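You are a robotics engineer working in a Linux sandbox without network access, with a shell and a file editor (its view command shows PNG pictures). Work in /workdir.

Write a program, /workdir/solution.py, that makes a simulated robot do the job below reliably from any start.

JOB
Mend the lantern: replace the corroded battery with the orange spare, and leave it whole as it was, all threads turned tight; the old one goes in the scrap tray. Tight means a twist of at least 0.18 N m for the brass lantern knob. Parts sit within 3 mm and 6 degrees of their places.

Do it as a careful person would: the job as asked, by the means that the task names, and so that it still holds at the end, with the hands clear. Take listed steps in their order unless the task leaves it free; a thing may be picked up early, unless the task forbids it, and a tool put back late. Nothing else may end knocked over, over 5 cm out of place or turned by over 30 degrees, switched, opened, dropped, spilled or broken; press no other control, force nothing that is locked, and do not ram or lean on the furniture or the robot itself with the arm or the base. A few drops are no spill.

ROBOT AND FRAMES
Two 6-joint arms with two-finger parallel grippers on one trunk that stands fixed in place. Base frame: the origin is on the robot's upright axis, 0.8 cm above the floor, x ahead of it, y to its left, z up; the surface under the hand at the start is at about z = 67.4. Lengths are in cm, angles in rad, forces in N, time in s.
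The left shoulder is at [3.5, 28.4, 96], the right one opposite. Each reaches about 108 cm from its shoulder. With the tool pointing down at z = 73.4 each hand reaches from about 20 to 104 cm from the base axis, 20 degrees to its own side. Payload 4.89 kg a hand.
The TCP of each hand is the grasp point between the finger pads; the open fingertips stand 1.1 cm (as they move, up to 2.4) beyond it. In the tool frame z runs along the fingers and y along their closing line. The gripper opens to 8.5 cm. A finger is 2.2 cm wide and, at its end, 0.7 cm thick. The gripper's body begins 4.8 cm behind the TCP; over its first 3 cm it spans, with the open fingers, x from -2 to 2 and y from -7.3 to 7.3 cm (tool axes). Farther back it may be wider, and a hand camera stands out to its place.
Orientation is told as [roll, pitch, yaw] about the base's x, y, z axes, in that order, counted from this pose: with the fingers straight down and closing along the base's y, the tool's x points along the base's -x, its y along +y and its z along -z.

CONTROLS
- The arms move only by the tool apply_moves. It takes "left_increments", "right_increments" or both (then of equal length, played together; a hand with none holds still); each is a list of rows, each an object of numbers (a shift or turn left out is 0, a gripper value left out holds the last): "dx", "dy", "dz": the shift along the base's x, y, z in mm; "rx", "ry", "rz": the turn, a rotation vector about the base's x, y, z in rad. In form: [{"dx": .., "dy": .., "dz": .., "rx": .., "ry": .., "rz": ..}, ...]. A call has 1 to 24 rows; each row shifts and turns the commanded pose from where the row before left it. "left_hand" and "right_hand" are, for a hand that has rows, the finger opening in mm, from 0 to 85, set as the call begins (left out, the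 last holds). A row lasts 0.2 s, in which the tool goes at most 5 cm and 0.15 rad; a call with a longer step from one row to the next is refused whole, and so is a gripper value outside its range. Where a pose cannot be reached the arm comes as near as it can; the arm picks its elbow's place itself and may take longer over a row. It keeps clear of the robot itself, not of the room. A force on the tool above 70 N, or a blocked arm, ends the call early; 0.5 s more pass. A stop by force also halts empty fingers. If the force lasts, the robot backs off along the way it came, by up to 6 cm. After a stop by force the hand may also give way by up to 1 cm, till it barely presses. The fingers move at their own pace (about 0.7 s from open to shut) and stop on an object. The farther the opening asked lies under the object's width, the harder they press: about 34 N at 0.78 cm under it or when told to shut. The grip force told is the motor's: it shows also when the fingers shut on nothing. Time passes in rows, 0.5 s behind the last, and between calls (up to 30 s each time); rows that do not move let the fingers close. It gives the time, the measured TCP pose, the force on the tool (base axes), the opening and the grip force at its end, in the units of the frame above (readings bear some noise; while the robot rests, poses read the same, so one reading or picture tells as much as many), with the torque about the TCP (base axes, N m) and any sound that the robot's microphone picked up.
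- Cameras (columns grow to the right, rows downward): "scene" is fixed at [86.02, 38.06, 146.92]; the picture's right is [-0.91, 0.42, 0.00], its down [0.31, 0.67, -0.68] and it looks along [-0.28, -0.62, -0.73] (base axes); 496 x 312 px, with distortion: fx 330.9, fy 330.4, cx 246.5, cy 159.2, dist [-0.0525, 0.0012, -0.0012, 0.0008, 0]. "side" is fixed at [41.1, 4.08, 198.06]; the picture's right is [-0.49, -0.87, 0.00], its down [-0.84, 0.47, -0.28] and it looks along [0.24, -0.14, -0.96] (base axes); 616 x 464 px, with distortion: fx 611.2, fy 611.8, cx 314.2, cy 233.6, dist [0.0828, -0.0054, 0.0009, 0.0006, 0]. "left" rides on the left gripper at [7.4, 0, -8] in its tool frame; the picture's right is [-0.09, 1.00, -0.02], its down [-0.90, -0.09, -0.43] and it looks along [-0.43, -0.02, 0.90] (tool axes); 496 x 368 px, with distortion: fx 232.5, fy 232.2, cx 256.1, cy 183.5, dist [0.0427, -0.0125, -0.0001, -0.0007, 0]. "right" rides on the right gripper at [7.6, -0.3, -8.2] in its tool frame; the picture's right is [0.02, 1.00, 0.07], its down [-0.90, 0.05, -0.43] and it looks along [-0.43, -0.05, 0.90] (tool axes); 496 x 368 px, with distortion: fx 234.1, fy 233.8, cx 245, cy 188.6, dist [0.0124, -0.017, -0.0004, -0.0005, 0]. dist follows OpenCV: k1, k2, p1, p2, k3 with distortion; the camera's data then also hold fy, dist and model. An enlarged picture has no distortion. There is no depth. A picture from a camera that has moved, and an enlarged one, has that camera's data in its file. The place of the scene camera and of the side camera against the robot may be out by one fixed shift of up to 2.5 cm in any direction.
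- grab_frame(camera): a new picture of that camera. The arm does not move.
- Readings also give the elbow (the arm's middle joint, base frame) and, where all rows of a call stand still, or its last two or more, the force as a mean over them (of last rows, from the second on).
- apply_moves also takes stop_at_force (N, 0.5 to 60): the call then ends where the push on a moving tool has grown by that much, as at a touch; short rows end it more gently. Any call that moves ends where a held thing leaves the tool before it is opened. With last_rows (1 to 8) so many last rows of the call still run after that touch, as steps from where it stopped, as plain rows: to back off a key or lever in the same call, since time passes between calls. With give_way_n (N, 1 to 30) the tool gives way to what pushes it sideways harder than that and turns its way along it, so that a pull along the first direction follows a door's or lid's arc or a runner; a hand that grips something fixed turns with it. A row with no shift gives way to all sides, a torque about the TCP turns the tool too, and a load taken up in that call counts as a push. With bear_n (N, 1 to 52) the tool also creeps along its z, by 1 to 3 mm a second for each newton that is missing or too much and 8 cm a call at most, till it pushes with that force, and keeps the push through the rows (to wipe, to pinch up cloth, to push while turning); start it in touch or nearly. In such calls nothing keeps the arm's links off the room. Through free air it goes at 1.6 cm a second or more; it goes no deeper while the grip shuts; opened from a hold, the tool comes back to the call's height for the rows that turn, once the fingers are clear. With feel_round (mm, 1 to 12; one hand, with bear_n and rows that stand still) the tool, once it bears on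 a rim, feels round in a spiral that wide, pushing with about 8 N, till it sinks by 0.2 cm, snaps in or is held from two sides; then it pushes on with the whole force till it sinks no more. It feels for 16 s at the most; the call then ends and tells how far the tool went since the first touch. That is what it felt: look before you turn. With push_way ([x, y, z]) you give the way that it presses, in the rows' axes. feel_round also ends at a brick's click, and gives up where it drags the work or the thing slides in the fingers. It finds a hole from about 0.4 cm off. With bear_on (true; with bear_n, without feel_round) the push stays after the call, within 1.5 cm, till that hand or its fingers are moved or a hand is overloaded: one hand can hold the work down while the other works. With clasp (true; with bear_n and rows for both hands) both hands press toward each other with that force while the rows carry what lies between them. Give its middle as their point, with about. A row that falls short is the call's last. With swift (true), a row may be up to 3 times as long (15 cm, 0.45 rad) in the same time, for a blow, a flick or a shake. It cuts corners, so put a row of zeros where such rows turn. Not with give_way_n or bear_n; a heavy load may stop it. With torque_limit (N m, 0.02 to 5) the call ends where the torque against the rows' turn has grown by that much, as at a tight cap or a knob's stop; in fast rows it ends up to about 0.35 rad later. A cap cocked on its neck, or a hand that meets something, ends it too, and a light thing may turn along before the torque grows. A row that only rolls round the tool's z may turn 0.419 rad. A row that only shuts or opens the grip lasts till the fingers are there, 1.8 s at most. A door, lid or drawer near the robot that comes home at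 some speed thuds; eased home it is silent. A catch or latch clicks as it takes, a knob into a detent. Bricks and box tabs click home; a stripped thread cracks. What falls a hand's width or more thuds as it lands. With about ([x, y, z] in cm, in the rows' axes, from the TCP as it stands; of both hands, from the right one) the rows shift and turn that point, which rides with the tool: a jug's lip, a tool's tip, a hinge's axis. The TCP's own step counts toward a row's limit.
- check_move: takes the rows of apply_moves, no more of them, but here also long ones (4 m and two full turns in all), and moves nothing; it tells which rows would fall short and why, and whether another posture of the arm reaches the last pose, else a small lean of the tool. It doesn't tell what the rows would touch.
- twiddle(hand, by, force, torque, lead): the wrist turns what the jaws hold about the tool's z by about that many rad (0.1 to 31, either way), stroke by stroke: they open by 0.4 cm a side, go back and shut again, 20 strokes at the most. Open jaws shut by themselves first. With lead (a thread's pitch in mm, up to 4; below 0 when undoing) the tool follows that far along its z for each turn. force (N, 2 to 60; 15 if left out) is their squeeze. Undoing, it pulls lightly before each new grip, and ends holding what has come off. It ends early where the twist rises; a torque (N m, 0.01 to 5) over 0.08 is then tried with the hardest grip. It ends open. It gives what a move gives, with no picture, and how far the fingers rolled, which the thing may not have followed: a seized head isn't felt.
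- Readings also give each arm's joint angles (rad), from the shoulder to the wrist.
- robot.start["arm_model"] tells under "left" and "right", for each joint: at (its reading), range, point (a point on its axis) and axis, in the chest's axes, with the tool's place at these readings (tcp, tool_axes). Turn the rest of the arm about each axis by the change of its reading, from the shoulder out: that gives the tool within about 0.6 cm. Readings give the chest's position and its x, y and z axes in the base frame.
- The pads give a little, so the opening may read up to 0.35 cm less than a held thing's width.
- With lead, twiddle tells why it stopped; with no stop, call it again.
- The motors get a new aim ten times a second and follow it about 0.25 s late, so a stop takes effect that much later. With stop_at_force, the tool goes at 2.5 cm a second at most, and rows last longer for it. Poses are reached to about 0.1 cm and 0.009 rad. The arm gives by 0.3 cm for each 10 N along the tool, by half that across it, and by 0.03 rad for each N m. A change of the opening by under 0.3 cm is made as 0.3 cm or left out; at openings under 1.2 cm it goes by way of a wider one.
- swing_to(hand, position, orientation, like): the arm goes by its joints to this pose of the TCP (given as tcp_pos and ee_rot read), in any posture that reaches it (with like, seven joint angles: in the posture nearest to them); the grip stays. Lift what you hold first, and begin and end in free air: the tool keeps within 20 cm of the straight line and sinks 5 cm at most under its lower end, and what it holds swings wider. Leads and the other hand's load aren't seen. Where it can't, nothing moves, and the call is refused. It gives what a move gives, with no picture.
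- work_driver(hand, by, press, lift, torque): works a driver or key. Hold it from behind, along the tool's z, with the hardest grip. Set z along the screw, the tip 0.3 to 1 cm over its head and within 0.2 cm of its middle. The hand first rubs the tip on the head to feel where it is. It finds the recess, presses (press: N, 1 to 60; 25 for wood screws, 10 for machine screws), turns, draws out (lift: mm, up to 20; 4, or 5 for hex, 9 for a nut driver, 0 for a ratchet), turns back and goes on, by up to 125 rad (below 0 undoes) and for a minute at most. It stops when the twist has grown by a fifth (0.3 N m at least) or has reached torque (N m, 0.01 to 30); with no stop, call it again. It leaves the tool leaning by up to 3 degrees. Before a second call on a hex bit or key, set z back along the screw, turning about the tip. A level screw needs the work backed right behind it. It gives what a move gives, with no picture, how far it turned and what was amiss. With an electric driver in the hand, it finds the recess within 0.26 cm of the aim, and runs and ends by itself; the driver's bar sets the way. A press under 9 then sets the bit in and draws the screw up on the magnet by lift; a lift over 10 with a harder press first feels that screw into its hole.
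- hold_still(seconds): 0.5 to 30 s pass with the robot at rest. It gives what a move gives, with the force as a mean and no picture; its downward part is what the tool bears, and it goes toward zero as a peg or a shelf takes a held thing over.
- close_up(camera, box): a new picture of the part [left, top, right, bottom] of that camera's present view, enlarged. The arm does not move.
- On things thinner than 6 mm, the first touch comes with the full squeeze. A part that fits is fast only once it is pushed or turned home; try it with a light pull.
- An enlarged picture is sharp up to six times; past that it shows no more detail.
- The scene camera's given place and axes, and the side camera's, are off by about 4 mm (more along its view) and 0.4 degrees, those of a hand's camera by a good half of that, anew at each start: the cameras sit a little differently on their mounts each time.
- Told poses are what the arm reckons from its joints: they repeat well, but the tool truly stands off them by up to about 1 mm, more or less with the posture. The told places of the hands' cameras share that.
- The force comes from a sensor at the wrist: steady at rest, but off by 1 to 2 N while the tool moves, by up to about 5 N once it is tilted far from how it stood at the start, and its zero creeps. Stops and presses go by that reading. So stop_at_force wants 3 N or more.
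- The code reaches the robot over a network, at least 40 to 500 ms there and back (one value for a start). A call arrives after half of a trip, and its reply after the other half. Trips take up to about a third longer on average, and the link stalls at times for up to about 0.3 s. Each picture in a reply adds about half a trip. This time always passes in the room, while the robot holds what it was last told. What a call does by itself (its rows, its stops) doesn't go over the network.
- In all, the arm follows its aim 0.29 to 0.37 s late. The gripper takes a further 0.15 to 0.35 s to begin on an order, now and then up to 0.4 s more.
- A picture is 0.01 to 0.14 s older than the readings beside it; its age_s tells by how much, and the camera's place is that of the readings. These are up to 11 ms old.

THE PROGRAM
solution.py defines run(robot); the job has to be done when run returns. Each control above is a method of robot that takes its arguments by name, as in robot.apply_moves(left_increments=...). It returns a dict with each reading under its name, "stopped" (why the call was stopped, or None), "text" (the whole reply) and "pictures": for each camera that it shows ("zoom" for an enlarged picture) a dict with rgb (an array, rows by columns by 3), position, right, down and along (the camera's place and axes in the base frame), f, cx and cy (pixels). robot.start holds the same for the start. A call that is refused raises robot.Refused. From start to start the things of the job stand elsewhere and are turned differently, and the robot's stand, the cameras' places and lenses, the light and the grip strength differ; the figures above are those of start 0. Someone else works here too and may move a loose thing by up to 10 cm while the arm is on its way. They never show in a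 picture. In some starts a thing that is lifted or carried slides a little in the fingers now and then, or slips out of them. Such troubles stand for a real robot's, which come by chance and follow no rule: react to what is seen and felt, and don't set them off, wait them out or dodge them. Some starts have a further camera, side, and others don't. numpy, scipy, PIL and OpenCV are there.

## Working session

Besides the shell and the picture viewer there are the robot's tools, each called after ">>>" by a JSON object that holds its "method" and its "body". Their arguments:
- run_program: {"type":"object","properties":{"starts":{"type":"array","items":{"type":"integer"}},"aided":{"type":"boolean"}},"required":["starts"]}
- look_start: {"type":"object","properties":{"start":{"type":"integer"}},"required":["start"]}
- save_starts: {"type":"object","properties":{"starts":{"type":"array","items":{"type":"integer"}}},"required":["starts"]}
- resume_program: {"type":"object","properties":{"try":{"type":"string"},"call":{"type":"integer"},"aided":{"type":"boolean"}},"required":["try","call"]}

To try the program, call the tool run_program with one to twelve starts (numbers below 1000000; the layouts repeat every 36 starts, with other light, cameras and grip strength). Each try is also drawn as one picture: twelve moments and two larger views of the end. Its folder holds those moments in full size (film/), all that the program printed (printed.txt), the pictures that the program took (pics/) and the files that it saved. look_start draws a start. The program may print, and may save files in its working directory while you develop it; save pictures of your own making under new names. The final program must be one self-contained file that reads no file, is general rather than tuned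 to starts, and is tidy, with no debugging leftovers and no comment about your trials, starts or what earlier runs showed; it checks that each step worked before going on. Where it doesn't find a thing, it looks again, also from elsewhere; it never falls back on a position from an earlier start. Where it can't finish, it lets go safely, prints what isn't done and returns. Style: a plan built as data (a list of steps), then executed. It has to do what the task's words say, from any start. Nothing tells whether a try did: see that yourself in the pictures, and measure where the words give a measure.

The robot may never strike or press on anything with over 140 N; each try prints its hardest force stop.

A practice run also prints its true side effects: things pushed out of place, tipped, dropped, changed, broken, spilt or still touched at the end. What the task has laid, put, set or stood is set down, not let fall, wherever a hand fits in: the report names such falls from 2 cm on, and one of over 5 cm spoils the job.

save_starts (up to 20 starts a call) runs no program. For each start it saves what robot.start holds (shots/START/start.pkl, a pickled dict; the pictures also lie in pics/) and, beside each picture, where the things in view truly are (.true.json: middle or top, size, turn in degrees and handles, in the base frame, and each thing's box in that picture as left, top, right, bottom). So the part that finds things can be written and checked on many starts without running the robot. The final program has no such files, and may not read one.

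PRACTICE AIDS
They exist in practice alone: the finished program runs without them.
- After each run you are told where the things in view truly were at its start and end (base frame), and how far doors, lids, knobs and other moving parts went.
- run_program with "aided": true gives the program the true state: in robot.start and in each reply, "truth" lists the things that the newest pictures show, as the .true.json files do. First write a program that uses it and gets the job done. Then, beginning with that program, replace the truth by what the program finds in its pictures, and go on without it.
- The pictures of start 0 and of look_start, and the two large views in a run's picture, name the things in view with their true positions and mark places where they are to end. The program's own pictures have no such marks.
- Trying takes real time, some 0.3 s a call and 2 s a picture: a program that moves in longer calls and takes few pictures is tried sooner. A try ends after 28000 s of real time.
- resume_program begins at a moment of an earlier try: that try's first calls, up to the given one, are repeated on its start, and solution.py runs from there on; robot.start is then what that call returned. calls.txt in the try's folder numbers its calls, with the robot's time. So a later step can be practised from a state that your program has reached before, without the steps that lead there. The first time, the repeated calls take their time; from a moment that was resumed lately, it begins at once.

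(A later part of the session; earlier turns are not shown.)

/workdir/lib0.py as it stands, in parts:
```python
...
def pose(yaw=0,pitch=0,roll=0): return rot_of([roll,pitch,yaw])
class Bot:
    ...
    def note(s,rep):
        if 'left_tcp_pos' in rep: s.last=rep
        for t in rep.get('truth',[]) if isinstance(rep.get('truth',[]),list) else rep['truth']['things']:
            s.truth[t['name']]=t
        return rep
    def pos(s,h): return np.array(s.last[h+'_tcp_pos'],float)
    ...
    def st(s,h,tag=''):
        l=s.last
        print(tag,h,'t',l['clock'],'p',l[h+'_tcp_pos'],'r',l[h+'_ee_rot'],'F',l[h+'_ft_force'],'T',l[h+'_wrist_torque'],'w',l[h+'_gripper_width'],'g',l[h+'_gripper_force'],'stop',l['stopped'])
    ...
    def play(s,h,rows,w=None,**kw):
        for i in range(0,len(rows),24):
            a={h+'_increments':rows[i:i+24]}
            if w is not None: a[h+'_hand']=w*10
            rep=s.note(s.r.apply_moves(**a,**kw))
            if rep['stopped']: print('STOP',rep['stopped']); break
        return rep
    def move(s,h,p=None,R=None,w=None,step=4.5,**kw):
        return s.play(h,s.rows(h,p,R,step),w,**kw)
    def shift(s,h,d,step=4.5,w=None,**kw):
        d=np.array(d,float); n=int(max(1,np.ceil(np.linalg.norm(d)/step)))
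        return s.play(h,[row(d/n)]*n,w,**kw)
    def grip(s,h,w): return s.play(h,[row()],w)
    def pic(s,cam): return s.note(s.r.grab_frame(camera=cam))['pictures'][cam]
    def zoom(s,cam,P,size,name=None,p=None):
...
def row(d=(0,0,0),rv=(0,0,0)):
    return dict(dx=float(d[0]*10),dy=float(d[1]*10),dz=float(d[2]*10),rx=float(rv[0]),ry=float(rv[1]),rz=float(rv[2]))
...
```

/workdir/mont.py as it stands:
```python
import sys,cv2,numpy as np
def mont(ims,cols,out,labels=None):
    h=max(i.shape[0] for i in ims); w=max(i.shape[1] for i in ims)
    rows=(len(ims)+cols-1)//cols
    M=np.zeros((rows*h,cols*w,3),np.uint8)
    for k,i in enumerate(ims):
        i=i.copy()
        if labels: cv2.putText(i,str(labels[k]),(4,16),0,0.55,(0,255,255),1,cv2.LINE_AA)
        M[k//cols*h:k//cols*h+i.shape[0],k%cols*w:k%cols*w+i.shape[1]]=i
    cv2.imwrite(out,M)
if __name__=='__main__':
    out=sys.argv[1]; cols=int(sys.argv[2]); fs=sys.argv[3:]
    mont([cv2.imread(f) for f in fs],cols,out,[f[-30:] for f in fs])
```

```bash
cd /workdir && cat >> lib0.py <<'E'
def tr(b,*names,cam='scene'):
    b.pic(cam)
    for n,t in b.truth.items():
        if any(k in n for k in names): print('   T',n[-8:],t.get('centre'),t.get('yaw'),t.get('tilt'),end=';')
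    print()
def ex(rep): print([l for l in rep['text'].split('\n') if not l.startswith(('left_','right_','chest'))])
E
cat > body.py <<'E'
def run(robot):
    b=Bot(robot); h='right'
    K=np.array(b.truth['brass lantern knob']['centre'])
    P=np.array([K[0],K[1],84.]); 
    for i in range(4):
        b.move(h,P,pose(0),w=3.4); b.st(h,'A%d'%i); print(b.last['right_joint angles'])
    for d in ([.02,0,0],[.02,0,0],[.02,0,0],[-.02,0,0],[-.02,0,0],[-.02,0,0],[-.02,0,0],[0,.03,0],[0,.03,0],[0,.03,0],[0,-.03,0],[0,-.03,0],[0,-.03,0],[0,-.03,0],[0,-.03,0]):
        b.shift(h,d); print(d,b.last['right_tcp_pos'],b.last['right_ee_rot'],b.last['clock'])
    for a in (-2.5,5,-2.5):
        n=int(np.ceil(abs(a)/0.41))
        rep=b.play(h,[row(rv=[0,0,a/n])]*n); b.st(h,'B'); print(b.last['right_joint angles']); ex(rep)
    P[2]=79.9
    for i in range(2): b.move(h,P,pose(0),step=1.5); b.st(h,'C')
    b.grip(h,0); b.st(h,'grip')
    b.note(robot.hold_still(seconds=1)); b.st(h,'hold')
    b.shift(h,[0,0,1],step=0.3); b.st(h,'lift'); b.note(robot.hold_still(seconds=1)); b.st(h,'hold'); tr(b,'foot','knob')
    b.move(h,P,step=0.3); b.st(h,'down')
    for i in range(4):
        b.play(h,[row(rv=[0,0,-0.02]),row(),row(),row()]); b.st(h,'cw')
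    tr(b,'foot','knob')
    for i in range(10):
        b.play(h,[row(rv=[0,0,0.03]),row(),row(),row()]); b.st(h,'ccw')
    tr(b,'foot','knob')
    rep=b.play(h,[row(rv=[0,0,-0.03])]*24,bear_n=20,torque_limit=0.3); b.st(h,'tight'); ex(rep)
    b.note(robot.hold_still(seconds=1)); b.st(h,'hold')
    tr(b,'foot','knob')
    rep=b.play(h,[row(rv=[0,0,0.05])]*12,bear_n=20); b.st(h,'loosen'); ex(rep)
    tr(b,'foot','knob')
E
cat lib0.py body.py > solution.py
```

```text
(no output)
```

>>> {"method": "run_program", "body": {"starts": [0], "aided": true}}

```text
start 0: the program ran to its end; ended at 86 s after 51 calls; force stops 0; side effects: gl knob is still touched; gl knob was turned back after it was tightened; picture: runs/005_start0/film.png
truly, at the start (base frame, cm): cast lantern foot middle [84.7, -14.9, 72.9], turned -37.0 degrees; clear lantern globe middle [84.7, -14.9, 72.2], turned -37.0 degrees; solar lantern hood middle [84.7, -14.9, 76.1], turned -37.0 degrees; orange spare middle [79.1, 9.1, 71.0], turned 138.0 degrees; brass lantern knob middle [84.7, -14.9, 78.1], turned 175.0 degrees; corroded battery middle [83.7, -14.2, 72.5], turned -37.0 degrees; scrap top [80.3, -36.1, 67.8], turned -107.0 degrees; spare cell holder middle [80.9, 8.6, 68.7], turned -120.0 degrees; scrap tray middle [80.3, -36.1, 68.5], turned -107.0 degrees
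truly, at the end (base frame, cm): cast lantern foot middle [84.7, -14.9, 72.9], turned -29.0 degrees; clear lantern globe middle [84.7, -15.0, 72.2], turned -29.0 degrees; solar lantern hood middle [84.7, -15.0, 76.1], turned -29.0 degrees; orange spare middle [79.1, 9.1, 71.0], turned 138.0 degrees; brass lantern knob middle [84.7, -14.9, 78.1], turned 180.0 degrees; corroded battery middle [83.7, -14.4, 72.5], turned -29.0 degrees; scrap top [80.3, -36.1, 67.8], turned -107.0 degrees; blank sheet middle [101.3, -20.8, 67.4], its own corners [[96.4, -9.3, 67.4], [92.8, -30.0, 67.4], [106.2, -32.3, 67.4], [109.8, -11.6, 67.4]], 100% lying open; circuit drawing middle [101.2, -21.3, 67.5], its own corners [[96.6, -9.6, 67.5], [92.4, -30.3, 67.5], [105.8, -33.0, 67.6], [110.0, -12.4, 67.5]], 100% lying open; scrap tray middle [80.3, -36.1, 68.5], turned -107.0 degrees; spare cell holder middle [80.9, 8.6, 68.7], turned -120.0 degrees; tachometer button middle [97.0, -37.1, 70.2], slid to -0.0 (shut 0.0, open 0.2); optical tachometer middle [98.2, -37.0, 68.8], turned -87.0 degrees; white rotor middle [115.3, -22.7, 70.0], turned -151.0 degrees; solar transmitter board middle [116.1, -5.8, 68.1], turned -101.0 degrees; tile-mounted pulse motor middle [117.5, -19.7, 70.6], turned -138.0 degrees
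truly, parts that move: tachometer button slides from 0 (shut) to 2 (open) mm: -0 at the start, -0 to -0 on the way, -0 at the end
right t 52.0 p [84.75, -14.91, 79.93] r [0.004, 0.005, -0.056] F [0.0, 0.0, -4.9] T [0.0, -0.02, 0.02] w 2.16 g 33.6 stop None
cw right t 53.9 p [84.77, -14.91, 79.93] r [0.003, 0.005, -0.08] F [0.0, -0.1, -5.5] T [-0.01, -0.04, 0.02] w 2.16 g 33.4 stop None
   T ern foot [84.7, -14.9, 72.9] -41.0 0;   T ern knob [84.7, -14.9, 78.1] 170.0 0;
ccw right t 56.2 p [84.75, -14.92, 79.96] r [0.004, 0.005, -0.052] F [-0.1, 0.0, -6.3] T [-0.03, -0.05, -0.03] w 2.16 g 33.6 stop None
ccw right t 58.1 p [84.69, -14.88, 79.93] r [0.003, 0.005, -0.023] F [0.3, -0.1, -6.0] T [-0.01, 0.02, -0.02] w 2.16 g 34.0 stop None
ccw right t 59.9 p [84.7, -14.88, 79.93] r [0.003, 0.005, 0.006] F [0.1, 0.3, -6.3] T [-0.05, -0.01, -0.01] w 2.16 g 33.8 stop None
ccw right t 61.8 p [84.71, -14.88, 79.94] r [0.004, 0.005, 0.042] F [0.1, 0.1, -6.2] T [-0.04, 0.0, -0.01] w 2.16 g 33.5 stop None
ccw right t 63.6 p [84.72, -14.89, 79.94] r [0.003, 0.005, 0.068] F [-0.1, 0.0, -6.1] T [-0.01, -0.04, -0.02] w 2.16 g 33.6 stop None
ccw right t 65.5 p [84.74, -14.89, 79.94] r [0.003, 0.005, 0.098] F [-0.2, -0.1, -5.9] T [0.0, -0.06, -0.02] w 2.16 g 33.5 stop None
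ccw right t 67.3 p [84.75, -14.89, 79.95] r [0.004, 0.005, 0.126] F [0.0, -0.1, -6.2] T [-0.02, -0.02, 0.0] w 2.16 g 33.6 stop None
ccw right t 69.2 p [84.76, -14.9, 79.95] r [0.003, 0.005, 0.161] F [0.0, -0.2, -5.9] T [0.0, -0.01, -0.03] w 2.16 g 33.4 stop None
ccw right t 71.0 p [84.68, -14.88, 79.96] r [0.004, 0.005, 0.187] F [0.1, 0.3, -6.2] T [-0.05, -0.04, 0.01] w 2.16 g 33.9 stop None
ccw right t 72.9 p [84.73, -14.96, 79.93] r [0.004, 0.007, 0.224] F [-0.4, -0.1, -6.0] T [-0.05, -0.03, 0.0] w 2.16 g 34.2 stop None
   T ern foot [84.7, -15.0, 72.9] -29.0 0;   T ern knob [84.7, -15.0, 78.1] -173.0 0;
tight right t 79.3 p [84.71, -14.97, 79.92] r [0.004, 0.0, -0.498] F [-2.5, -2.2, 12.5] T [-0.07, 0.21, 0.01] w 2.16 g 33.5 stop None
['clock: 79.3', "right joints allow a turn about the tool's z of: [2.269, -3.665]"]
hold right t 81.2 p [84.71, -14.97, 79.92] r [0.004, 0.0, -0.499] F [-2.4, -1.7, 12.4] T [-0.13, 0.19, 0.02] w 2.16 g 34.0 stop None
   T ern foot [84.7, -15.0, 72.9] -29.0 0;   T ern knob [84.7, -15.0, 78.1] 146.0 0;
loosen right t 85.2 p [84.72, -14.95, 79.93] r [0.004, -0.002, 0.094] F [-2.3, -2.3, 12.7] T [-0.04, 0.21, -0.01] w 2.16 g 33.8 stop None
['clock: 85.2', "right joints allow a turn about the tool's z of: [2.967, -3.142]"]
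   T ern foot [84.7, -15.0, 72.9] -29.0 0;   T ern knob [84.7, -14.9, 78.1] 180.0 0;
```

```bash
cd /workdir; cat runs/005_start0/printed.txt | sed 's/ right / /' | cut -c1-260
```

```text
A0 t 2.9 p [84.59, -14.92, 83.94] r [-0.002, 0.002, 0.0] F [0.0, -0.4, 0.0] T [0.04, -0.01, -0.01] w 3.35 g 0.1 stop None
[0.169, 0.96, 0.0, 0.927, 1.885, 1.573, 0.169]
A1 t 4.2 p [84.74, -14.92, 84.02] r [0.0, 0.0, 0.0] F [-0.1, 0.2, -0.6] T [-0.05, -0.02, -0.01] w 3.35 g 0.1 stop None
[0.169, 0.962, 0.0, 0.922, 1.883, 1.571, 0.169]
A2 t 5.4 p [84.74, -14.94, 84.02] r [0.0, 0.0, 0.0] F [-0.1, -0.2, -0.2] T [0.0, -0.01, -0.01] w 3.35 g 0.1 stop None
[0.169, 0.962, 0.0, 0.922, 1.885, 1.571, 0.169]
A3 t 6.6 p [84.63, -14.91, 84.0] r [0.0, 0.0, 0.0] F [-0.1, 0.2, 0.1] T [-0.05, -0.03, -0.01] w 3.35 g 0.1 stop None
[0.169, 0.96, 0.0, 0.927, 1.887, 1.571, 0.169]
[0.02, 0, 0] [84.63, -14.91, 84.01] [0.0, 0.0, 0.0] 7.9
[0.02, 0, 0] [84.71, -14.95, 83.94] [0.0, 0.0, 0.0] 9.2
[0.02, 0, 0] [84.69, -14.93, 83.97] [0.0, 0.0, 0.0] 10.4
[-0.02, 0, 0] [84.69, -14.93, 83.97] [0.0, 0.0, 0.0] 11.7
[-0.02, 0, 0] [84.69, -14.93, 83.97] [0.0, 0.0, 0.0] 12.9
[-0.02, 0, 0] [84.69, -14.93, 83.97] [0.0, 0.0, 0.0] 14.1
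[-0.02, 0, 0] [84.69, -14.93, 83.97] [0.0, 0.0, 0.0] 15.4
[0, 0.03, 0] [84.62, -14.86, 83.97] [0.0, 0.0, 0.0] 16.6
[0, 0.03, 0] [84.62, -14.86, 83.97] [0.0, 0.0, 0.0] 17.9
[0, 0.03, 0] [84.66, -14.77, 83.95] [0.0, 0.0, 0.0] 19.1
[0, -0.03, 0] [84.66, -14.77, 83.95] [0.0, 0.0, 0.0] 20.4
[0, -0.03, 0] [84.62, -14.88, 83.97] [0.0, 0.0, 0.0] 21.6
[0, -0.03, 0] [84.62, -14.87, 83.97] [0.0, 0.0, 0.0] 22.9
[0, -0.03, 0] [84.75, -14.92, 83.97] [0.0, 0.0, 0.0] 24.1
[0, -0.03, 0] [84.75, -14.93, 83.97] [0.0, 0.0, 0.0] 25.4
B t 27.8 p [84.7, -14.97, 83.99] r [-0.002, -0.002, -2.503] F [0.0, 0.5, -0.2] T [-0.06, 0.01, -0.02] w 3.35 g 0.1 stop None
[0.169, 0.962, 0.0, 0.922, 1.881, 1.571, 2.672]
['clock: 27.8', "right joints allow a turn about the tool's z of: [0.349, -5.585]"]
B t 31.5 p [84.71, -14.95, 84.03] r [0.002, -0.003, 2.501] F [-0.1, 0.0, -0.1] T [0.0, -0.01, -0.02] w 3.35 g 0.0 stop None
[0.169, 0.963, 0.0, 0.918, 1.878, 1.569, -2.332]
['clock: 31.5', "right joints allow a turn about the tool's z of: [5.236, -0.698]"]
B t 33.9 p [84.68, -14.96, 84.03] r [0.0, -0.003, 0.0] F [0.1, 0.1, -0.4] T [-0.02, 0.02, 0.0] w 3.35 g 0.1 stop None
[0.169, 0.958, 0.0, 0.93, 1.892, 1.571, 0.169]
['clock: 33.9', "right joints allow a turn about the tool's z of: [2.793, -3.142]"]
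C t 35.6 p [84.7, -14.87, 79.82] r [0.0, -0.003, 0.0] F [0.3, -0.2, -0.1] T [0.02, 0.03, 0.01] w 3.35 g 0.1 stop None
C t 36.8 p [84.73, -14.91, 79.96] r [0.004, 0.005, 0.0] F [0.2, -0.4, 0.2] T [0.06, 0.01, -0.01] w 3.35 g 0.0 stop None
grip t 38.5 p [84.73, -14.92, 79.95] r [0.004, 0.005, 0.0] F [-0.2, -0.2, 0.1] T [-0.04, -0.03, -0.01] w 2.16 g 33.7 stop None
hold t 40.3 p [84.73, -14.92, 79.95] r [0.004, 0.005, 0.0] F [0.0, -0.6, 0.1] T [0.01, -0.02, -0.01] w 2.16 g 34.0 stop None
lift t 42.2 p [84.68, -14.9, 80.91] r [0.004, 0.005, 0.0] F [-0.2, 0.1, -7.4] T [-0.02, -0.03, -0.01] w 2.16 g 33.6 stop None
hold t 44.1 p [84.68, -14.9, 80.9] r [0.004, 0.005, 0.0] F [0.2, 0.1, -7.3] T [-0.03, 0.02, -0.01] w 2.16 g 34.0 stop None
   T ern foot [84.7, -14.9, 73.9] -37.0 0;   T ern knob [84.7, -14.9, 79.1] 175.0 0;
down t 46.5 p [84.72, -14.92, 79.93] r [0.004, 0.005, 0.0] F [-0.7, 0.1, -5.1] T [-0.04, -0.08, -0.01] w 2.16 g 33.3 stop None
cw t 48.3 p [84.73, -14.91, 79.93] r [0.003, 0.005, -0.017] F [0.4, 0.2, -5.3] T [-0.03, 0.05, 0.01] w 2.16 g 33.4 stop None
cw t 50.2 p [84.74, -14.91, 79.93] r [0.004, 0.005, -0.038] F [0.2, -0.1, -5.7] T [0.02, 0.01, 0.02] w 2.16 g 33.6 stop None
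cw t 52.0 p [84.75, -14.91, 79.93] r [0.004, 0.005, -0.056] F [0.0, 0.0, -4.9] T [0.0, -0.02, 0.02] w 2.16 g 33.6 stop None
cw t 53.9 p [84.77, -14.91, 79.93] r [0.003, 0.005, -0.08] F [0.0, -0.1, -5.5] T [-0.01, -0.04, 0.02] w 2.16 g 33.4 stop None
   T ern foot [84.7, -14.9, 72.9] -41.0 0;   T ern knob [84.7, -14.9, 78.1] 170.0 0;
ccw t 56.2 p [84.75, -14.92, 79.96] r [0.004, 0.005, -0.052] F [-0.1, 0.0, -6.3] T [-0.03, -0.05, -0.03] w 2.16 g 33.6 stop None
ccw t 58.1 p [84.69, -14.88, 79.93] r [0.003, 0.005, -0.023] F [0.3, -0.1, -6.0] T [-0.01, 0.02, -0.02] w 2.16 g 34.0 stop None
ccw t 59.9 p [84.7, -14.88, 79.93] r [0.003, 0.005, 0.006] F [0.1, 0.3, -6.3] T [-0.05, -0.01, -0.01] w 2.16 g 33.8 stop None
ccw t 61.8 p [84.71, -14.88, 79.94] r [0.004, 0.005, 0.042] F [0.1, 0.1, -6.2] T [-0.04, 0.0, -0.01] w 2.16 g 33.5 stop None
ccw t 63.6 p [84.72, -14.89, 79.94] r [0.003, 0.005, 0.068] F [-0.1, 0.0, -6.1] T [-0.01, -0.04, -0.02] w 2.16 g 33.6 stop None
ccw t 65.5 p [84.74, -14.89, 79.94] r [0.003, 0.005, 0.098] F [-0.2, -0.1, -5.9] T [0.0, -0.06, -0.02] w 2.16 g 33.5 stop None
ccw t 67.3 p [84.75, -14.89, 79.95] r [0.004, 0.005, 0.126] F [0.0, -0.1, -6.2] T [-0.02, -0.02, 0.0] w 2.16 g 33.6 stop None
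ccw t 69.2 p [84.76, -14.9, 79.95] r [0.003, 0.005, 0.161] F [0.0, -0.2, -5.9] T [0.0, -0.01, -0.03] w 2.16 g 33.4 stop None
ccw t 71.0 p [84.68, -14.88, 79.96] r [0.004, 0.005, 0.187] F [0.1, 0.3, -6.2] T [-0.05, -0.04, 0.01] w 2.16 g 33.9 stop None
ccw t 72.9 p [84.73, -14.96, 79.93] r [0.004, 0.007, 0.224] F [-0.4, -0.1, -6.0] T [-0.05, -0.03, 0.0] w 2.16 g 34.2 stop None
   T ern foot [84.7, -15.0, 72.9] -29.0 0;   T ern knob [84.7, -15.0, 78.1] -173.0 0;
tight t 79.3 p [84.71, -14.97, 79.92] r [0.004, 0.0, -0.498] F [-2.5, -2.2, 12.5] T [-0.07, 0.21, 0.01] w 2.16 g 33.5 stop None
['clock: 79.3', "right joints allow a turn about the tool's z of: [2.269, -3.665]"]
hold t 81.2 p [84.71, -14.97, 79.92] r [0.004, 0.0, -0.499] F [-2.4, -1.7, 12.4] T [-0.13, 0.19, 0.02] w 2.16 g 34.0 stop None
   T ern foot [84.7, -15.0, 72.9] -29.0 0;   T ern knob [84.7, -15.0, 78.1] 146.0 0;
loosen t 85.2 p [84.72, -14.95, 79.93] r [0.004, -0.002, 0.094] F [-2.3, -2.3, 12.7] T [-0.04, 0.21, -0.01] w 2.16 g 33.8 stop None
['clock: 85.2', "right joints allow a turn about the tool's z of: [2.967, -3.142]"]
   T ern foot [84.7, -15.0, 72.9] -29.0 0;   T ern knob [84.7, -14.9, 78.1] 180.0 0;
```

```bash
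cd /workdir
cat > body.py <<'E'
def run(robot):
    b=Bot(robot); h='right'
    b.grip(h,3.2)
    P=np.array([84.7,-14.97,79.9])
    b.move(h,P,pose(0.1)); b.play(h,[row(rv=[0,0,0.4])]*7); b.move(h,P,pose(2.9)); b.st(h)
    b.grip(h,0); b.st(h,'grip')
    rep=b.play(h,[row(rv=[0,0,-0.1])]*24,bear_n=15,torque_limit=0.06); b.st(h,'tight'); ex(rep)
    if not rep['stopped']: rep=b.play(h,[row(rv=[0,0,-0.1])]*24,torque_limit=0.06); b.st(h,'tight'); ex(rep)
    tr(b,'foot','knob')
    for i in range(10):
        b.play(h,[row(rv=[0,0,-0.05])]); b.st(h,'cw')
        if abs(b.last[h+'_wrist_torque'][2])>0.36: break
    tr(b,'foot','knob')
    b.grip(h,3.2); b.st(h,'open');  b.grip(h,0); b.st(h,'grip')
    b.shift(h,[0,0,-0.5],step=0.2); b.st(h,'press')
    for i in range(6):
        b.play(h,[row(rv=[0,0,0.05])]); b.st(h,'ccw')
    tr(b,'foot','knob')
    tot=0
    for k in range(8):
        b.grip(h,3.2)
        a=-2.6-b.last[h+'_ee_rot'][2]; n=int(np.ceil(abs(a)/0.41)); b.play(h,[row(rv=[0,0,a/n])]*n)
        b.move(h,P+[0,0,0.1*tot/6.28],pose(-2.6)); b.grip(h,1.9); b.st(h,'grip')
        b.play(h,[row(rv=[0,0,0.4])]*14); tot+=5.6; b.st(h,'turned')
        b.shift(h,[0,0,0.2]); b.st(h,'pull'); tr(b,'foot','knob')
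        if b.last[h+'_ft_force'][2]>-1.5:
            b.shift(h,[0,0,0.3]); b.st(h,'pull2')
            if b.last[h+'_ft_force'][2]>-1.5: break
            b.shift(h,[0,0,-0.3])
        b.shift(h,[0,0,-0.2])
    tr(b,'foot','knob')
E
cat lib0.py body.py > solution.py
```

```text
(no output)
```

>>> {"method": "resume_program", "body": {"try": "runs/005_start0", "call": 51, "aided": true}}

```text
start 0: the program ran to its end; ended at 221 s after 79 calls; force stops 0; side effects: gl knob is still touched; picture: runs/006_start0/film.png
truly, at the start (base frame, cm): cast lantern foot middle [84.7, -14.9, 72.9], turned -37.0 degrees; clear lantern globe middle [84.7, -14.9, 72.2], turned -37.0 degrees; solar lantern hood middle [84.7, -14.9, 76.1], turned -37.0 degrees; orange spare middle [79.1, 9.1, 71.0], turned 138.0 degrees; brass lantern knob middle [84.7, -14.9, 78.1], turned 175.0 degrees; corroded battery middle [83.7, -14.2, 72.5], turned -37.0 degrees; scrap top [80.3, -36.1, 67.8], turned -107.0 degrees; spare cell holder middle [80.9, 8.6, 68.7], turned -120.0 degrees; scrap tray middle [80.3, -36.1, 68.5], turned -107.0 degrees
truly, at the end (base frame, cm): cast lantern foot middle [84.7, -15.0, 72.9], turned -20.0 degrees; clear lantern globe middle [84.7, -15.0, 72.2], turned -153.0 degrees; solar lantern hood middle [84.7, -15.0, 76.1], turned -153.0 degrees; orange spare middle [79.1, 9.1, 71.0], turned 138.0 degrees; brass lantern knob middle [84.7, -15.0, 79.1], turned -71.0 degrees; corroded battery middle [83.5, -14.6, 72.5], turned -20.0 degrees; scrap top [80.3, -36.1, 67.8], turned -107.0 degrees; blank sheet middle [101.3, -20.8, 67.4], its own corners [[96.4, -9.3, 67.4], [92.8, -30.0, 67.4], [106.2, -32.3, 67.4],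 [109.8, -11.6, 67.4]], 100% lying open; circuit drawing middle [101.2, -21.3, 67.5], its own corners [[96.6, -9.6, 67.5], [92.4, -30.3, 67.5], [105.8, -33.0, 67.6], [110.0, -12.4, 67.5]], 100% lying open; scrap tray middle [80.3, -36.1, 68.5], turned -107.0 degrees; spare cell holder middle [80.9, 8.6, 68.7], turned -120.0 degrees; tachometer button middle [97.0, -37.1, 70.2], slid to -0.0 (shut 0.0, open 0.2); optical tachometer middle [98.2, -37.0, 68.8], turned -87.0 degrees; white rotor middle [115.3, -22.7, 70.0], turned -151.0 degrees; solar transmitter board middle [116.1, -5.8, 68.1], turned -101.0 degrees; tile-mounted pulse motor middle [117.5, -19.7, 70.6], turned -138.0 degrees
truly, parts that move: tachometer button slides from 0 (shut) to 2 (open) mm: -0 at the start, -0 to -0 on the way, -0 at the end
right t 155.6 p [84.7, -14.97, 80.07] r [0.002, 0.002, 3.0] F [-0.3, 0.4, 3.0] T [-0.07, 0.03, -0.04] w 2.16 g 18.8 stop None
pull right t 156.8 p [84.7, -14.97, 80.07] r [0.002, 0.002, 3.0] F [0.5, 0.3, -2.3] T [-0.04, -0.02, 0.01] w 2.16 g 18.6 stop None
   T ern foot [84.7, -15.0, 72.9] -29.0 0;   T ern knob [84.7, -15.0, 78.3] 86.0 0;
grip right t 167.2 p [84.66, -15.03, 80.07] r [0.002, 0.0, -2.599] F [-0.8, -0.5, 0.1] T [0.19, -0.04, 0.02] w 2.16 g 18.8 stop None
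turned right t 171.1 p [84.7, -15.07, 80.16] r [0.003, 0.004, 3.002] F [2.7, -1.3, 2.0] T [0.03, 0.08, -0.04] w 2.16 g 19.3 stop None
pull right t 172.3 p [84.7, -15.08, 80.17] r [0.002, 0.002, 3.002] F [0.4, -0.1, -2.6] T [-0.01, -0.06, 0.0] w 2.16 g 19.1 stop None
   T ern foot [84.8, -15.1, 72.9] -22.0 0;   T ern knob [84.8, -15.1, 78.4] 46.0 0;
grip right t 182.5 p [84.71, -14.95, 80.27] r [0.003, 0.0, -2.606] F [1.7, -0.9, -0.1] T [-0.04, -0.07, -0.02] w 2.08 g 19.6 stop None
turned right t 186.4 p [84.73, -14.94, 80.35] r [0.004, 0.0, 2.998] F [-0.4, 0.5, 2.3] T [-0.07, -0.02, -0.05] w 2.08 g 19.5 stop None
pull right t 187.6 p [84.73, -14.94, 80.35] r [0.004, 0.0, 2.997] F [0.2, 0.3, -2.1] T [-0.03, -0.08, 0.0] w 2.08 g 19.4 stop None
   T ern foot [84.7, -15.0, 72.9] -22.0 0;   T ern knob [84.7, -15.0, 78.5] 7.0 0;
grip right t 198.0 p [84.68, -15.01, 80.28] r [0.007, 0.004, -2.599] F [0.2, 0.2, 0.0] T [-0.04, -0.01, 0.01] w 2.16 g 19.2 stop None
turned right t 201.9 p [84.61, -14.97, 80.38] r [0.005, 0.002, 3.006] F [0.2, 0.5, 2.6] T [-0.16, 0.0, -0.04] w 2.16 g 19.2 stop None
pull right t 203.1 p [84.6, -14.98, 80.38] r [0.003, 0.002, 3.004] F [0.5, 0.3, -2.0] T [-0.17, -0.07, 0.01] w 2.16 g 18.7 stop None
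   T ern foot [84.7, -15.0, 72.9] -20.0 0;   T ern knob [84.7, -15.0, 78.6] -32.0 0;
grip right t 213.3 p [84.67, -14.99, 80.35] r [0.0, 0.002, -2.599] F [-0.4, -0.1, 0.2] T [0.0, -0.06, -0.01] w 2.16 g 19.1 stop None
turned right t 217.3 p [84.66, -15.01, 80.39] r [0.004, 0.0, 3.0] F [0.0, 0.2, -0.1] T [-0.02, -0.03, -0.01] w 2.16 g 19.1 stop None
pull right t 218.5 p [84.66, -15.01, 80.57] r [0.004, 0.0, 2.998] F [0.0, 0.2, -0.7] T [-0.04, -0.01, -0.02] w 2.16 g 19.2 stop None
   T ern foot [84.7, -15.0, 72.9] -20.0 0;   T ern knob [84.7, -15.0, 78.8] -71.0 0;
pull2 right t 220.3 p [84.67, -15.0, 80.87] r [0.004, 0.002, 2.998] F [-0.3, 0.2, -0.7] T [-0.04, -0.06, -0.02] w 2.16 g 19.0 stop None
   T ern foot [84.7, -15.0, 72.9] -20.0 0;   T ern knob [84.7, -15.0, 79.1] -71.0 0;
```

```bash
cd /workdir; cat runs/006_start0/printed.txt | sed 's/ right / /' | cut -c1-260 | head -42
```

```text
 t 94.7 p [84.65, -15.01, 79.45] r [0.0, 0.004, 2.904] F [-0.1, 0.3, 3.2] T [-0.02, 0.05, -0.03] w 3.16 g 0.1 stop None
grip t 96.8 p [84.65, -14.92, 79.51] r [0.0, 0.004, 2.904] F [-0.2, 0.7, 4.4] T [0.01, 0.03, -0.01] w 2.08 g 34.3 stop None
STOP stopped in row 3 (right hand): the torque grew by the amount asked; the commanded pose is now the measured one
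tight t 98.2 p [84.65, -14.91, 79.51] r [0.0, 0.003, 2.814] F [0.2, -0.1, 1.9] T [0.03, 0.01, -0.04] w 2.08 g 33.7 stop stopped in row 3 (right hand): the torque grew by the amount asked; the commanded pose is now the measured one
['clock: 98.2', "right joints allow a turn about the tool's z of: [5.585, -0.349]", 'stopped in row 3 (right hand): the torque grew by the amount asked; the commanded pose is now the measured one']
   T ern foot [84.7, -15.0, 72.9] -29.0 0;   T ern knob [84.7, -15.0, 78.1] 175.0 0;
cw t 100.0 p [84.65, -14.91, 79.51] r [0.0, 0.003, 2.773] F [-0.3, -0.1, 0.0] T [0.03, -0.06, 0.03] w 2.08 g 34.3 stop None
cw t 101.2 p [84.66, -14.91, 79.51] r [0.0, 0.004, 2.721] F [0.2, -0.1, -0.5] T [0.02, 0.01, 0.04] w 2.08 g 34.3 stop None
cw t 102.5 p [84.65, -14.91, 79.51] r [0.0, 0.003, 2.674] F [0.2, 0.2, -0.3] T [-0.06, 0.04, 0.01] w 2.08 g 34.2 stop None
cw t 103.7 p [84.65, -14.92, 79.51] r [0.0, 0.004, 2.622] F [-0.3, 0.1, 0.0] T [-0.06, -0.03, 0.04] w 2.08 g 33.8 stop None
cw t 105.0 p [84.65, -14.91, 79.51] r [0.0, 0.004, 2.576] F [0.2, 0.2, -0.4] T [-0.05, 0.03, 0.05] w 2.08 g 33.6 stop None
cw t 106.2 p [84.65, -14.92, 79.51] r [0.0, 0.004, 2.524] F [-0.1, -0.3, 0.2] T [0.03, 0.02, 0.07] w 2.08 g 33.8 stop None
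cw t 107.5 p [84.65, -14.92, 79.51] r [0.0, 0.003, 2.473] F [0.1, -0.6, 0.0] T [0.06, -0.01, 0.09] w 2.08 g 33.7 stop None
cw t 108.7 p [84.64, -14.91, 79.51] r [0.0, 0.003, 2.424] F [-0.2, 0.4, -0.1] T [-0.05, 0.02, 0.08] w 2.08 g 33.5 stop None
cw t 110.0 p [84.64, -14.91, 79.51] r [0.0, 0.003, 2.372] F [-0.1, 0.0, -0.3] T [-0.02, -0.01, 0.09] w 2.08 g 33.7 stop None
cw t 111.2 p [84.64, -14.91, 79.51] r [0.0, 0.004, 2.325] F [-0.2, -0.2, 0.1] T [0.01, 0.01, 0.09] w 2.08 g 33.8 stop None
   T ern foot [84.7, -15.0, 72.9] -36.0 0;   T ern knob [84.7, -15.0, 78.1] 147.0 0;
open t 113.4 p [84.64, -14.91, 79.5] r [0.0, 0.004, 2.325] F [-0.3, 0.0, -0.3] T [-0.01, -0.04, 0.0] w 3.21 g 0.1 stop None
grip t 115.1 p [84.63, -14.91, 79.51] r [0.0, 0.002, 2.325] F [-0.2, -0.2, 0.3] T [0.0, 0.02, 0.01] w 2.08 g 33.9 stop None
press t 116.7 p [84.64, -14.91, 79.51] r [0.0, 0.004, 2.325] F [-2.4, -0.9, 9.4] T [0.01, 0.15, 0.0] w 2.08 g 33.2 stop None
ccw t 118.0 p [84.64, -14.91, 79.51] r [0.0, 0.003, 2.368] F [-2.6, -0.9, 9.3] T [-0.03, 0.11, -0.02] w 2.08 g 33.6 stop None
ccw t 119.2 p [84.64, -14.92, 79.51] r [0.0, 0.004, 2.421] F [-2.9, -0.9, 9.2] T [-0.03, 0.05, -0.04] w 2.08 g 33.7 stop None
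ccw t 120.5 p [84.64, -14.92, 79.51] r [0.0, 0.004, 2.466] F [-3.0, -1.0, 9.2] T [-0.01, 0.03, -0.03] w 2.08 g 33.5 stop None
ccw t 121.7 p [84.64, -14.92, 79.51] r [0.0, 0.004, 2.518] F [-2.6, -1.0, 9.0] T [0.0, 0.13, -0.04] w 2.08 g 33.9 stop None
ccw t 123.0 p [84.64, -14.92, 79.51] r [0.0, 0.004, 2.571] F [-2.8, -0.5, 9.2] T [-0.07, 0.07, -0.04] w 2.08 g 33.7 stop None
ccw t 124.2 p [84.64, -14.92, 79.52] r [0.0, 0.003, 2.618] F [-2.8, -0.9, 9.4] T [-0.02, 0.08, -0.04] w 2.08 g 33.6 stop None
   T ern foot [84.7, -15.0, 72.9] -36.0 0;   T ern knob [84.7, -15.0, 78.1] 164.0 0;
grip t 133.6 p [84.61, -15.04, 79.52] r [0.0, 0.0, -2.599] F [-0.3, -0.3, 2.4] T [0.05, 0.01, 0.0] w 2.13 g 19.0 stop None
turned t 137.4 p [84.62, -15.08, 79.6] r [0.0, 0.0, 3.002] F [-1.9, -1.8, 5.2] T [-0.01, 0.0, -0.02] w 2.13 g 19.4 stop None
pull t 138.7 p [84.64, -15.04, 79.61] r [0.001, 0.0, 3.002] F [-1.5, -1.6, 0.6] T [-0.06, -0.04, 0.01] w 2.13 g 19.2 stop None
   T ern foot [84.7, -15.1, 72.9] -30.0 0;   T ern knob [84.7, -15.1, 78.2] 125.0 0;
pull2 t 140.5 p [84.59, -15.05, 79.59] r [0.001, -0.002, 3.0] F [-0.2, 0.5, -7.2] T [-0.09, -0.04, 0.0] w 2.13 g 18.6 stop None
grip t 151.8 p [84.68, -14.96, 79.98] r [0.0, 0.002, -2.604] F [-0.2, 0.5, 0.1] T [-0.07, -0.05, -0.01] w 2.16 g 19.2 stop None
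turned t 155.6 p [84.7, -14.97, 80.07] r [0.002, 0.002, 3.0] F [-0.3, 0.4, 3.0] T [-0.07, 0.03, -0.04] w 2.16 g 18.8 stop None
pull t 156.8 p [84.7, -14.97, 80.07] r [0.002, 0.002, 3.0] F [0.5, 0.3, -2.3] T [-0.04, -0.02, 0.01] w 2.16 g 18.6 stop None
   T ern foot [84.7, -15.0, 72.9] -29.0 0;   T ern knob [84.7, -15.0, 78.3] 86.0 0;
grip t 167.2 p [84.66, -15.03, 80.07] r [0.002, 0.0, -2.599] F [-0.8, -0.5, 0.1] T [0.19, -0.04, 0.02] w 2.16 g 18.8 stop None
turned t 171.1 p [84.7, -15.07, 80.16] r [0.003, 0.004, 3.002] F [2.7, -1.3, 2.0] T [0.03, 0.08, -0.04] w 2.16 g 19.3 stop None
pull t 172.3 p [84.7, -15.08, 80.17] r [0.002, 0.002, 3.002] F [0.4, -0.1, -2.6] T [-0.01, -0.06, 0.0] w 2.16 g 19.1 stop None
   T ern foot [84.8, -15.1, 72.9] -22.0 0;   T ern knob [84.8, -15.1, 78.4] 46.0 0;
grip t 182.5 p [84.71, -14.95, 80.27] r [0.003, 0.0, -2.606] F [1.7, -0.9, -0.1] T [-0.04, -0.07, -0.02] w 2.08 g 19.6 stop None
turned t 186.4 p [84.73, -14.94, 80.35] r [0.004, 0.0, 2.998] F [-0.4, 0.5, 2.3] T [-0.07, -0.02, -0.05] w 2.08 g 19.5 stop None
```

```bash
cd /workdir && tail -2 runs/006_start0/calls.txt
cat > body.py <<'E'
def goto(b,h,P,R=None,w=None,step=4.5):
    for i in range(3):
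        b.move(h,P,R,w=w,step=step)
        if np.linalg.norm(b.pos(h)-P)<0.06: break
def setdown(b,h,P,w):
    b.move(h,[P[0],P[1],b.pos(h)[2]]); b.move(h,P+[0,0,0.6])
    b.shift(h,[0,0,-1.2],step=0.1,stop_at_force=3); b.st(h,'set'); b.grip(h,w); b.shift(h,[0,0,6])
def run(robot):
    b=Bot(robot); h='right'; z0=67.4
    L=np.array([84.7,-15.0,0])
    b.shift(h,[0,0,3]); b.play(h,[row(rv=[0,0,-3/8])]*8)
    b.zoom(h,b.pos(h)+[0,0,-1],6,'z_0knobhand'); b.zoom(h,L+[0,0,77.5],8,'z_1rod')
    setdown(b,h,np.array([76,-12,z0+2.7]),3.4)
    b.zoom(h,[76,-12,z0+1],6,'z_2knobtable')
    b.move(h,[76,-12,84]); goto(b,h,L+[0,0,84],pose(0),w=6.6); b.zoom(h,L+[0,0,77.5],8,'z_3hood')
    goto(b,h,L+[0,0,75.7+2.06],pose(0),step=1.5); b.grip(h,4.9); b.st(h,'hood')
    b.shift(h,[0,0,0.3]); b.st(h,'hood');b.shift(h,[0,0,0.5]); b.st(h,'hood'); b.shift(h,[0,0,4],step=0.7); b.st(h,'hood')
    b.zoom(h,b.pos(h)+[0,0,-2],10,'z_4hoodhand')
    setdown(b,h,np.array([76,-22,z0+0.7+2.06]),6.6); b.zoom(h,[76,-22,z0+1],8,'z_5hoodtable')
    b.move(h,[76,-22,84]); goto(b,h,L+[0,0,84],pose(0),w=6.6); b.zoom(h,L+[0,0,74],11,'z_6globe')
    goto(b,h,L+[0,0,75.3],pose(0),step=1.5); b.grip(h,4.9); b.st(h,'globe')
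    b.shift(h,[0,0,0.3]); b.st(h,'globe');b.shift(h,[0,0,0.5]); b.st(h,'globe'); b.shift(h,[0,0,10],step=1); b.st(h,'globe')
    b.zoom(h,b.pos(h)+[0,0,-3],12,'z_7globehand')
    setdown(b,h,np.array([84,-3,z0+6.5]),6.6); b.zoom(h,[84,-3,z0+4],11,'z_8globetable')
    b.move(h,[84,-3,84]); goto(b,h,L+[0,0,84],pose(0),w=6); b.zoom(h,L+[0,0,73],12,'z_9open')
    tr(b,'lantern','batt')
    B=np.array(b.truth['corroded battery']['centre']); a=np.radians(b.truth['cast lantern foot']['yaw'])
    goto(b,h,[B[0],B[1],84],pose(a),w=2.4)
    goto(b,h,[B[0],B[1],75.4],pose(a),step=1.5); b.grip(h,0); b.st(h,'cell')
    for i in range(5): b.shift(h,[0,0,0.3]); b.st(h,'cell')
    tr(b,'foot','batt')
    b.zoom(h,B,9,'z_acell')
E
cat lib0.py body.py > solution.py
```

```text
129 220.3 s apply_moves
130 220.7 s grab_frame
```

>>> {"method": "resume_program", "body": {"try": "runs/006_start0", "call": 130, "aided": true}}

```text
start 0: the program ran to its end; ended at 317 s after 74 calls; force stops 0; side effects: gl old is still touched; picture: runs/007_start0/film.png
truly, at the start (base frame, cm): cast lantern foot middle [84.7, -14.9, 72.9], turned -37.0 degrees; clear lantern globe middle [84.7, -14.9, 72.2], turned -37.0 degrees; solar lantern hood middle [84.7, -14.9, 76.1], turned -37.0 degrees; orange spare middle [79.1, 9.1, 71.0], turned 138.0 degrees; brass lantern knob middle [84.7, -14.9, 78.1], turned 175.0 degrees; corroded battery middle [83.7, -14.2, 72.5], turned -37.0 degrees; scrap top [80.3, -36.1, 67.8], turned -107.0 degrees; spare cell holder middle [80.9, 8.6, 68.7], turned -120.0 degrees; scrap tray middle [80.3, -36.1, 68.5], turned -107.0 degrees
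truly, at the end (base frame, cm): cast lantern foot middle [84.7, -15.0, 72.9], turned -20.0 degrees; clear lantern globe middle [84.0, -3.0, 70.8], turned -153.0 degrees; solar lantern hood middle [76.0, -22.0, 68.5], turned -153.0 degrees; orange spare middle [79.1, 9.1, 71.0], turned 138.0 degrees; brass lantern knob middle [76.1, -12.0, 68.3], turned 117.0 degrees; corroded battery middle [83.5, -14.6, 74.0], turned -20.0 degrees; scrap top [80.3, -36.1, 67.8], turned -107.0 degrees; blank sheet middle [101.3, -20.8, 67.4], its own corners [[96.4, -9.3, 67.4], [92.8, -30.0, 67.4], [106.2, -32.3, 67.4], [109.8, -11.6, 67.4]], 100% lying open; circuit drawing middle [101.2, -21.3, 67.5], its own corners [[96.6, -9.6, 67.5], [92.4, -30.3, 67.5], [105.8, -33.0, 67.6], [110.0, -12.4, 67.5]], 100% lying open; scrap tray middle [80.3, -36.1, 68.5], turned -107.0 degrees; spare cell holder middle [80.9, 8.6, 68.7], turned -120.0 degrees; tachometer button middle [97.0, -37.1, 70.2], slid to -0.0 (shut 0.0, open 0.2); optical tachometer middle [98.2, -37.0, 68.8], turned -87.0 degrees; white rotor middle [115.3, -22.7, 70.0], turned -151.0 degrees; solar transmitter board middle [116.1, -5.8, 68.1], turned -101.0 degrees; tile-mounted pulse motor middle [117.5, -19.7, 70.6], turned -138.0 degrees
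truly, parts that move: tachometer button slides from 0 (shut) to 2 (open) mm: -0 at the start, -0 to -0 on the way, -0 at the end; tester jaw slides from 9 (shut) to 0 (open) mm: 0 at the start, 0 to 0 on the way, 0 at the end; light meter power button slides from 0 (shut) to 2 (open) mm: -0 at the start, -0 to -0 on the way, -0 at the end
ool got
set right t 260.2 p [76.06, -21.96, 70.25] r [0.005, -0.007, 0.002] F [0.0, -0.2, 1.2] T [0.01, 0.0, -0.01] w 5.13 g 18.9 stop stopped in row 9 (right hand): the force on the tool changed by as much as was asked; the commanded pose now lies on the row's line, as far along as the tool got
globe right t 277.7 p [84.74, -14.93, 75.38] r [0.002, -0.003, -0.003] F [-0.2, -0.1, -0.6] T [-0.02, -0.04, -0.02] w 5.0 g 1.4 stop None
globe right t 279.0 p [84.73, -14.94, 75.65] r [0.002, -0.003, -0.003] F [-0.3, 0.1, -0.2] T [-0.04, -0.05, -0.02] w 5.0 g 1.2 stop None
globe right t 280.2 p [84.74, -14.92, 76.14] r [0.002, -0.003, -0.003] F [-0.3, 0.0, -0.6] T [-0.03, -0.05, -0.01] w 5.0 g 1.2 stop None
globe right t 283.2 p [84.75, -14.96, 86.14] r [0.002, -0.003, -0.003] F [-0.5, -0.2, -0.8] T [-0.01, -0.08, -0.03] w 5.0 g 1.0 stop None
STOP stopped in row 9 (right hand): the force on the tool changed by as much as was asked; the commanded pose now lies on the row's line, as far along as the tool got
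set right t 290.2 p [84.02, -2.98, 73.94] r [0.002, -0.003, -0.004] F [-0.2, -0.1, -0.3] T [-0.01, -0.06, -0.02] w 5.0 g 1.9 stop stopped in row 9 (right hand): the force on the tool changed by as much as was asked; the commanded pose now lies on the row's line, as far along as the tool got
   T ern foot [84.7, -15.0, 72.9] -20.0 0;   T rn globe [84.0, -3.0, 70.8] -153.0 0;   T ern hood [76.0, -22.0, 68.5] -153.0 0;   T ern knob [76.1, -12.0, 68.3] 117.0 0;   T  battery [83.5, -14.6, 72.5] -20.0 0;   T y tester [89.3, -49.1, 68.8] -85.0 0;
cell right t 308.5 p [83.5, -14.6, 75.45] r [0.006, -0.002, -0.349] F [-0.3, -0.3, 0.3] T [0.0, -0.07, 0.0] w 1.24 g 34.3 stop None
cell right t 309.8 p [83.49, -14.61, 75.76] r [0.006, -0.002, -0.349] F [-0.2, 0.1, 0.2] T [-0.02, -0.03, -0.02] w 1.24 g 33.8 stop None
cell right t 311.0 p [83.49, -14.61, 76.05] r [0.006, -0.002, -0.349] F [-0.3, -0.1, -0.4] T [-0.01, -0.08, -0.02] w 1.24 g 34.0 stop None
cell right t 312.3 p [83.5, -14.6, 76.34] r [0.006, 0.0, -0.349] F [-0.5, -0.1, -0.3] T [-0.02, -0.09, -0.01] w 1.24 g 33.8 stop None
cell right t 313.5 p [83.49, -14.63, 76.65] r [0.006, 0.0, -0.349] F [-0.1, 0.1, -0.5] T [-0.03, -0.05, -0.03] w 1.24 g 34.0 stop None
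cell right t 314.8 p [83.5, -14.63, 76.93] r [0.006, -0.002, -0.349] F [-0.8, -0.3, -0.4] T [0.0, -0.12, -0.02] w 1.24 g 33.9 stop None
   T ern foot [84.7, -15.0, 72.9] -20.0 0;   T  battery [83.5, -14.6, 74.0] -20.0 0;   T y tester [89.3, -49.1, 68.8] -85.0 0;
```

```bash
cd /workdir; d=$(ls -d runs/* | tail -1); echo $d; cd $d; python3 ../../mont.py ../../v/a.png 4 z_*.png
```

```text
runs/007_start0
```

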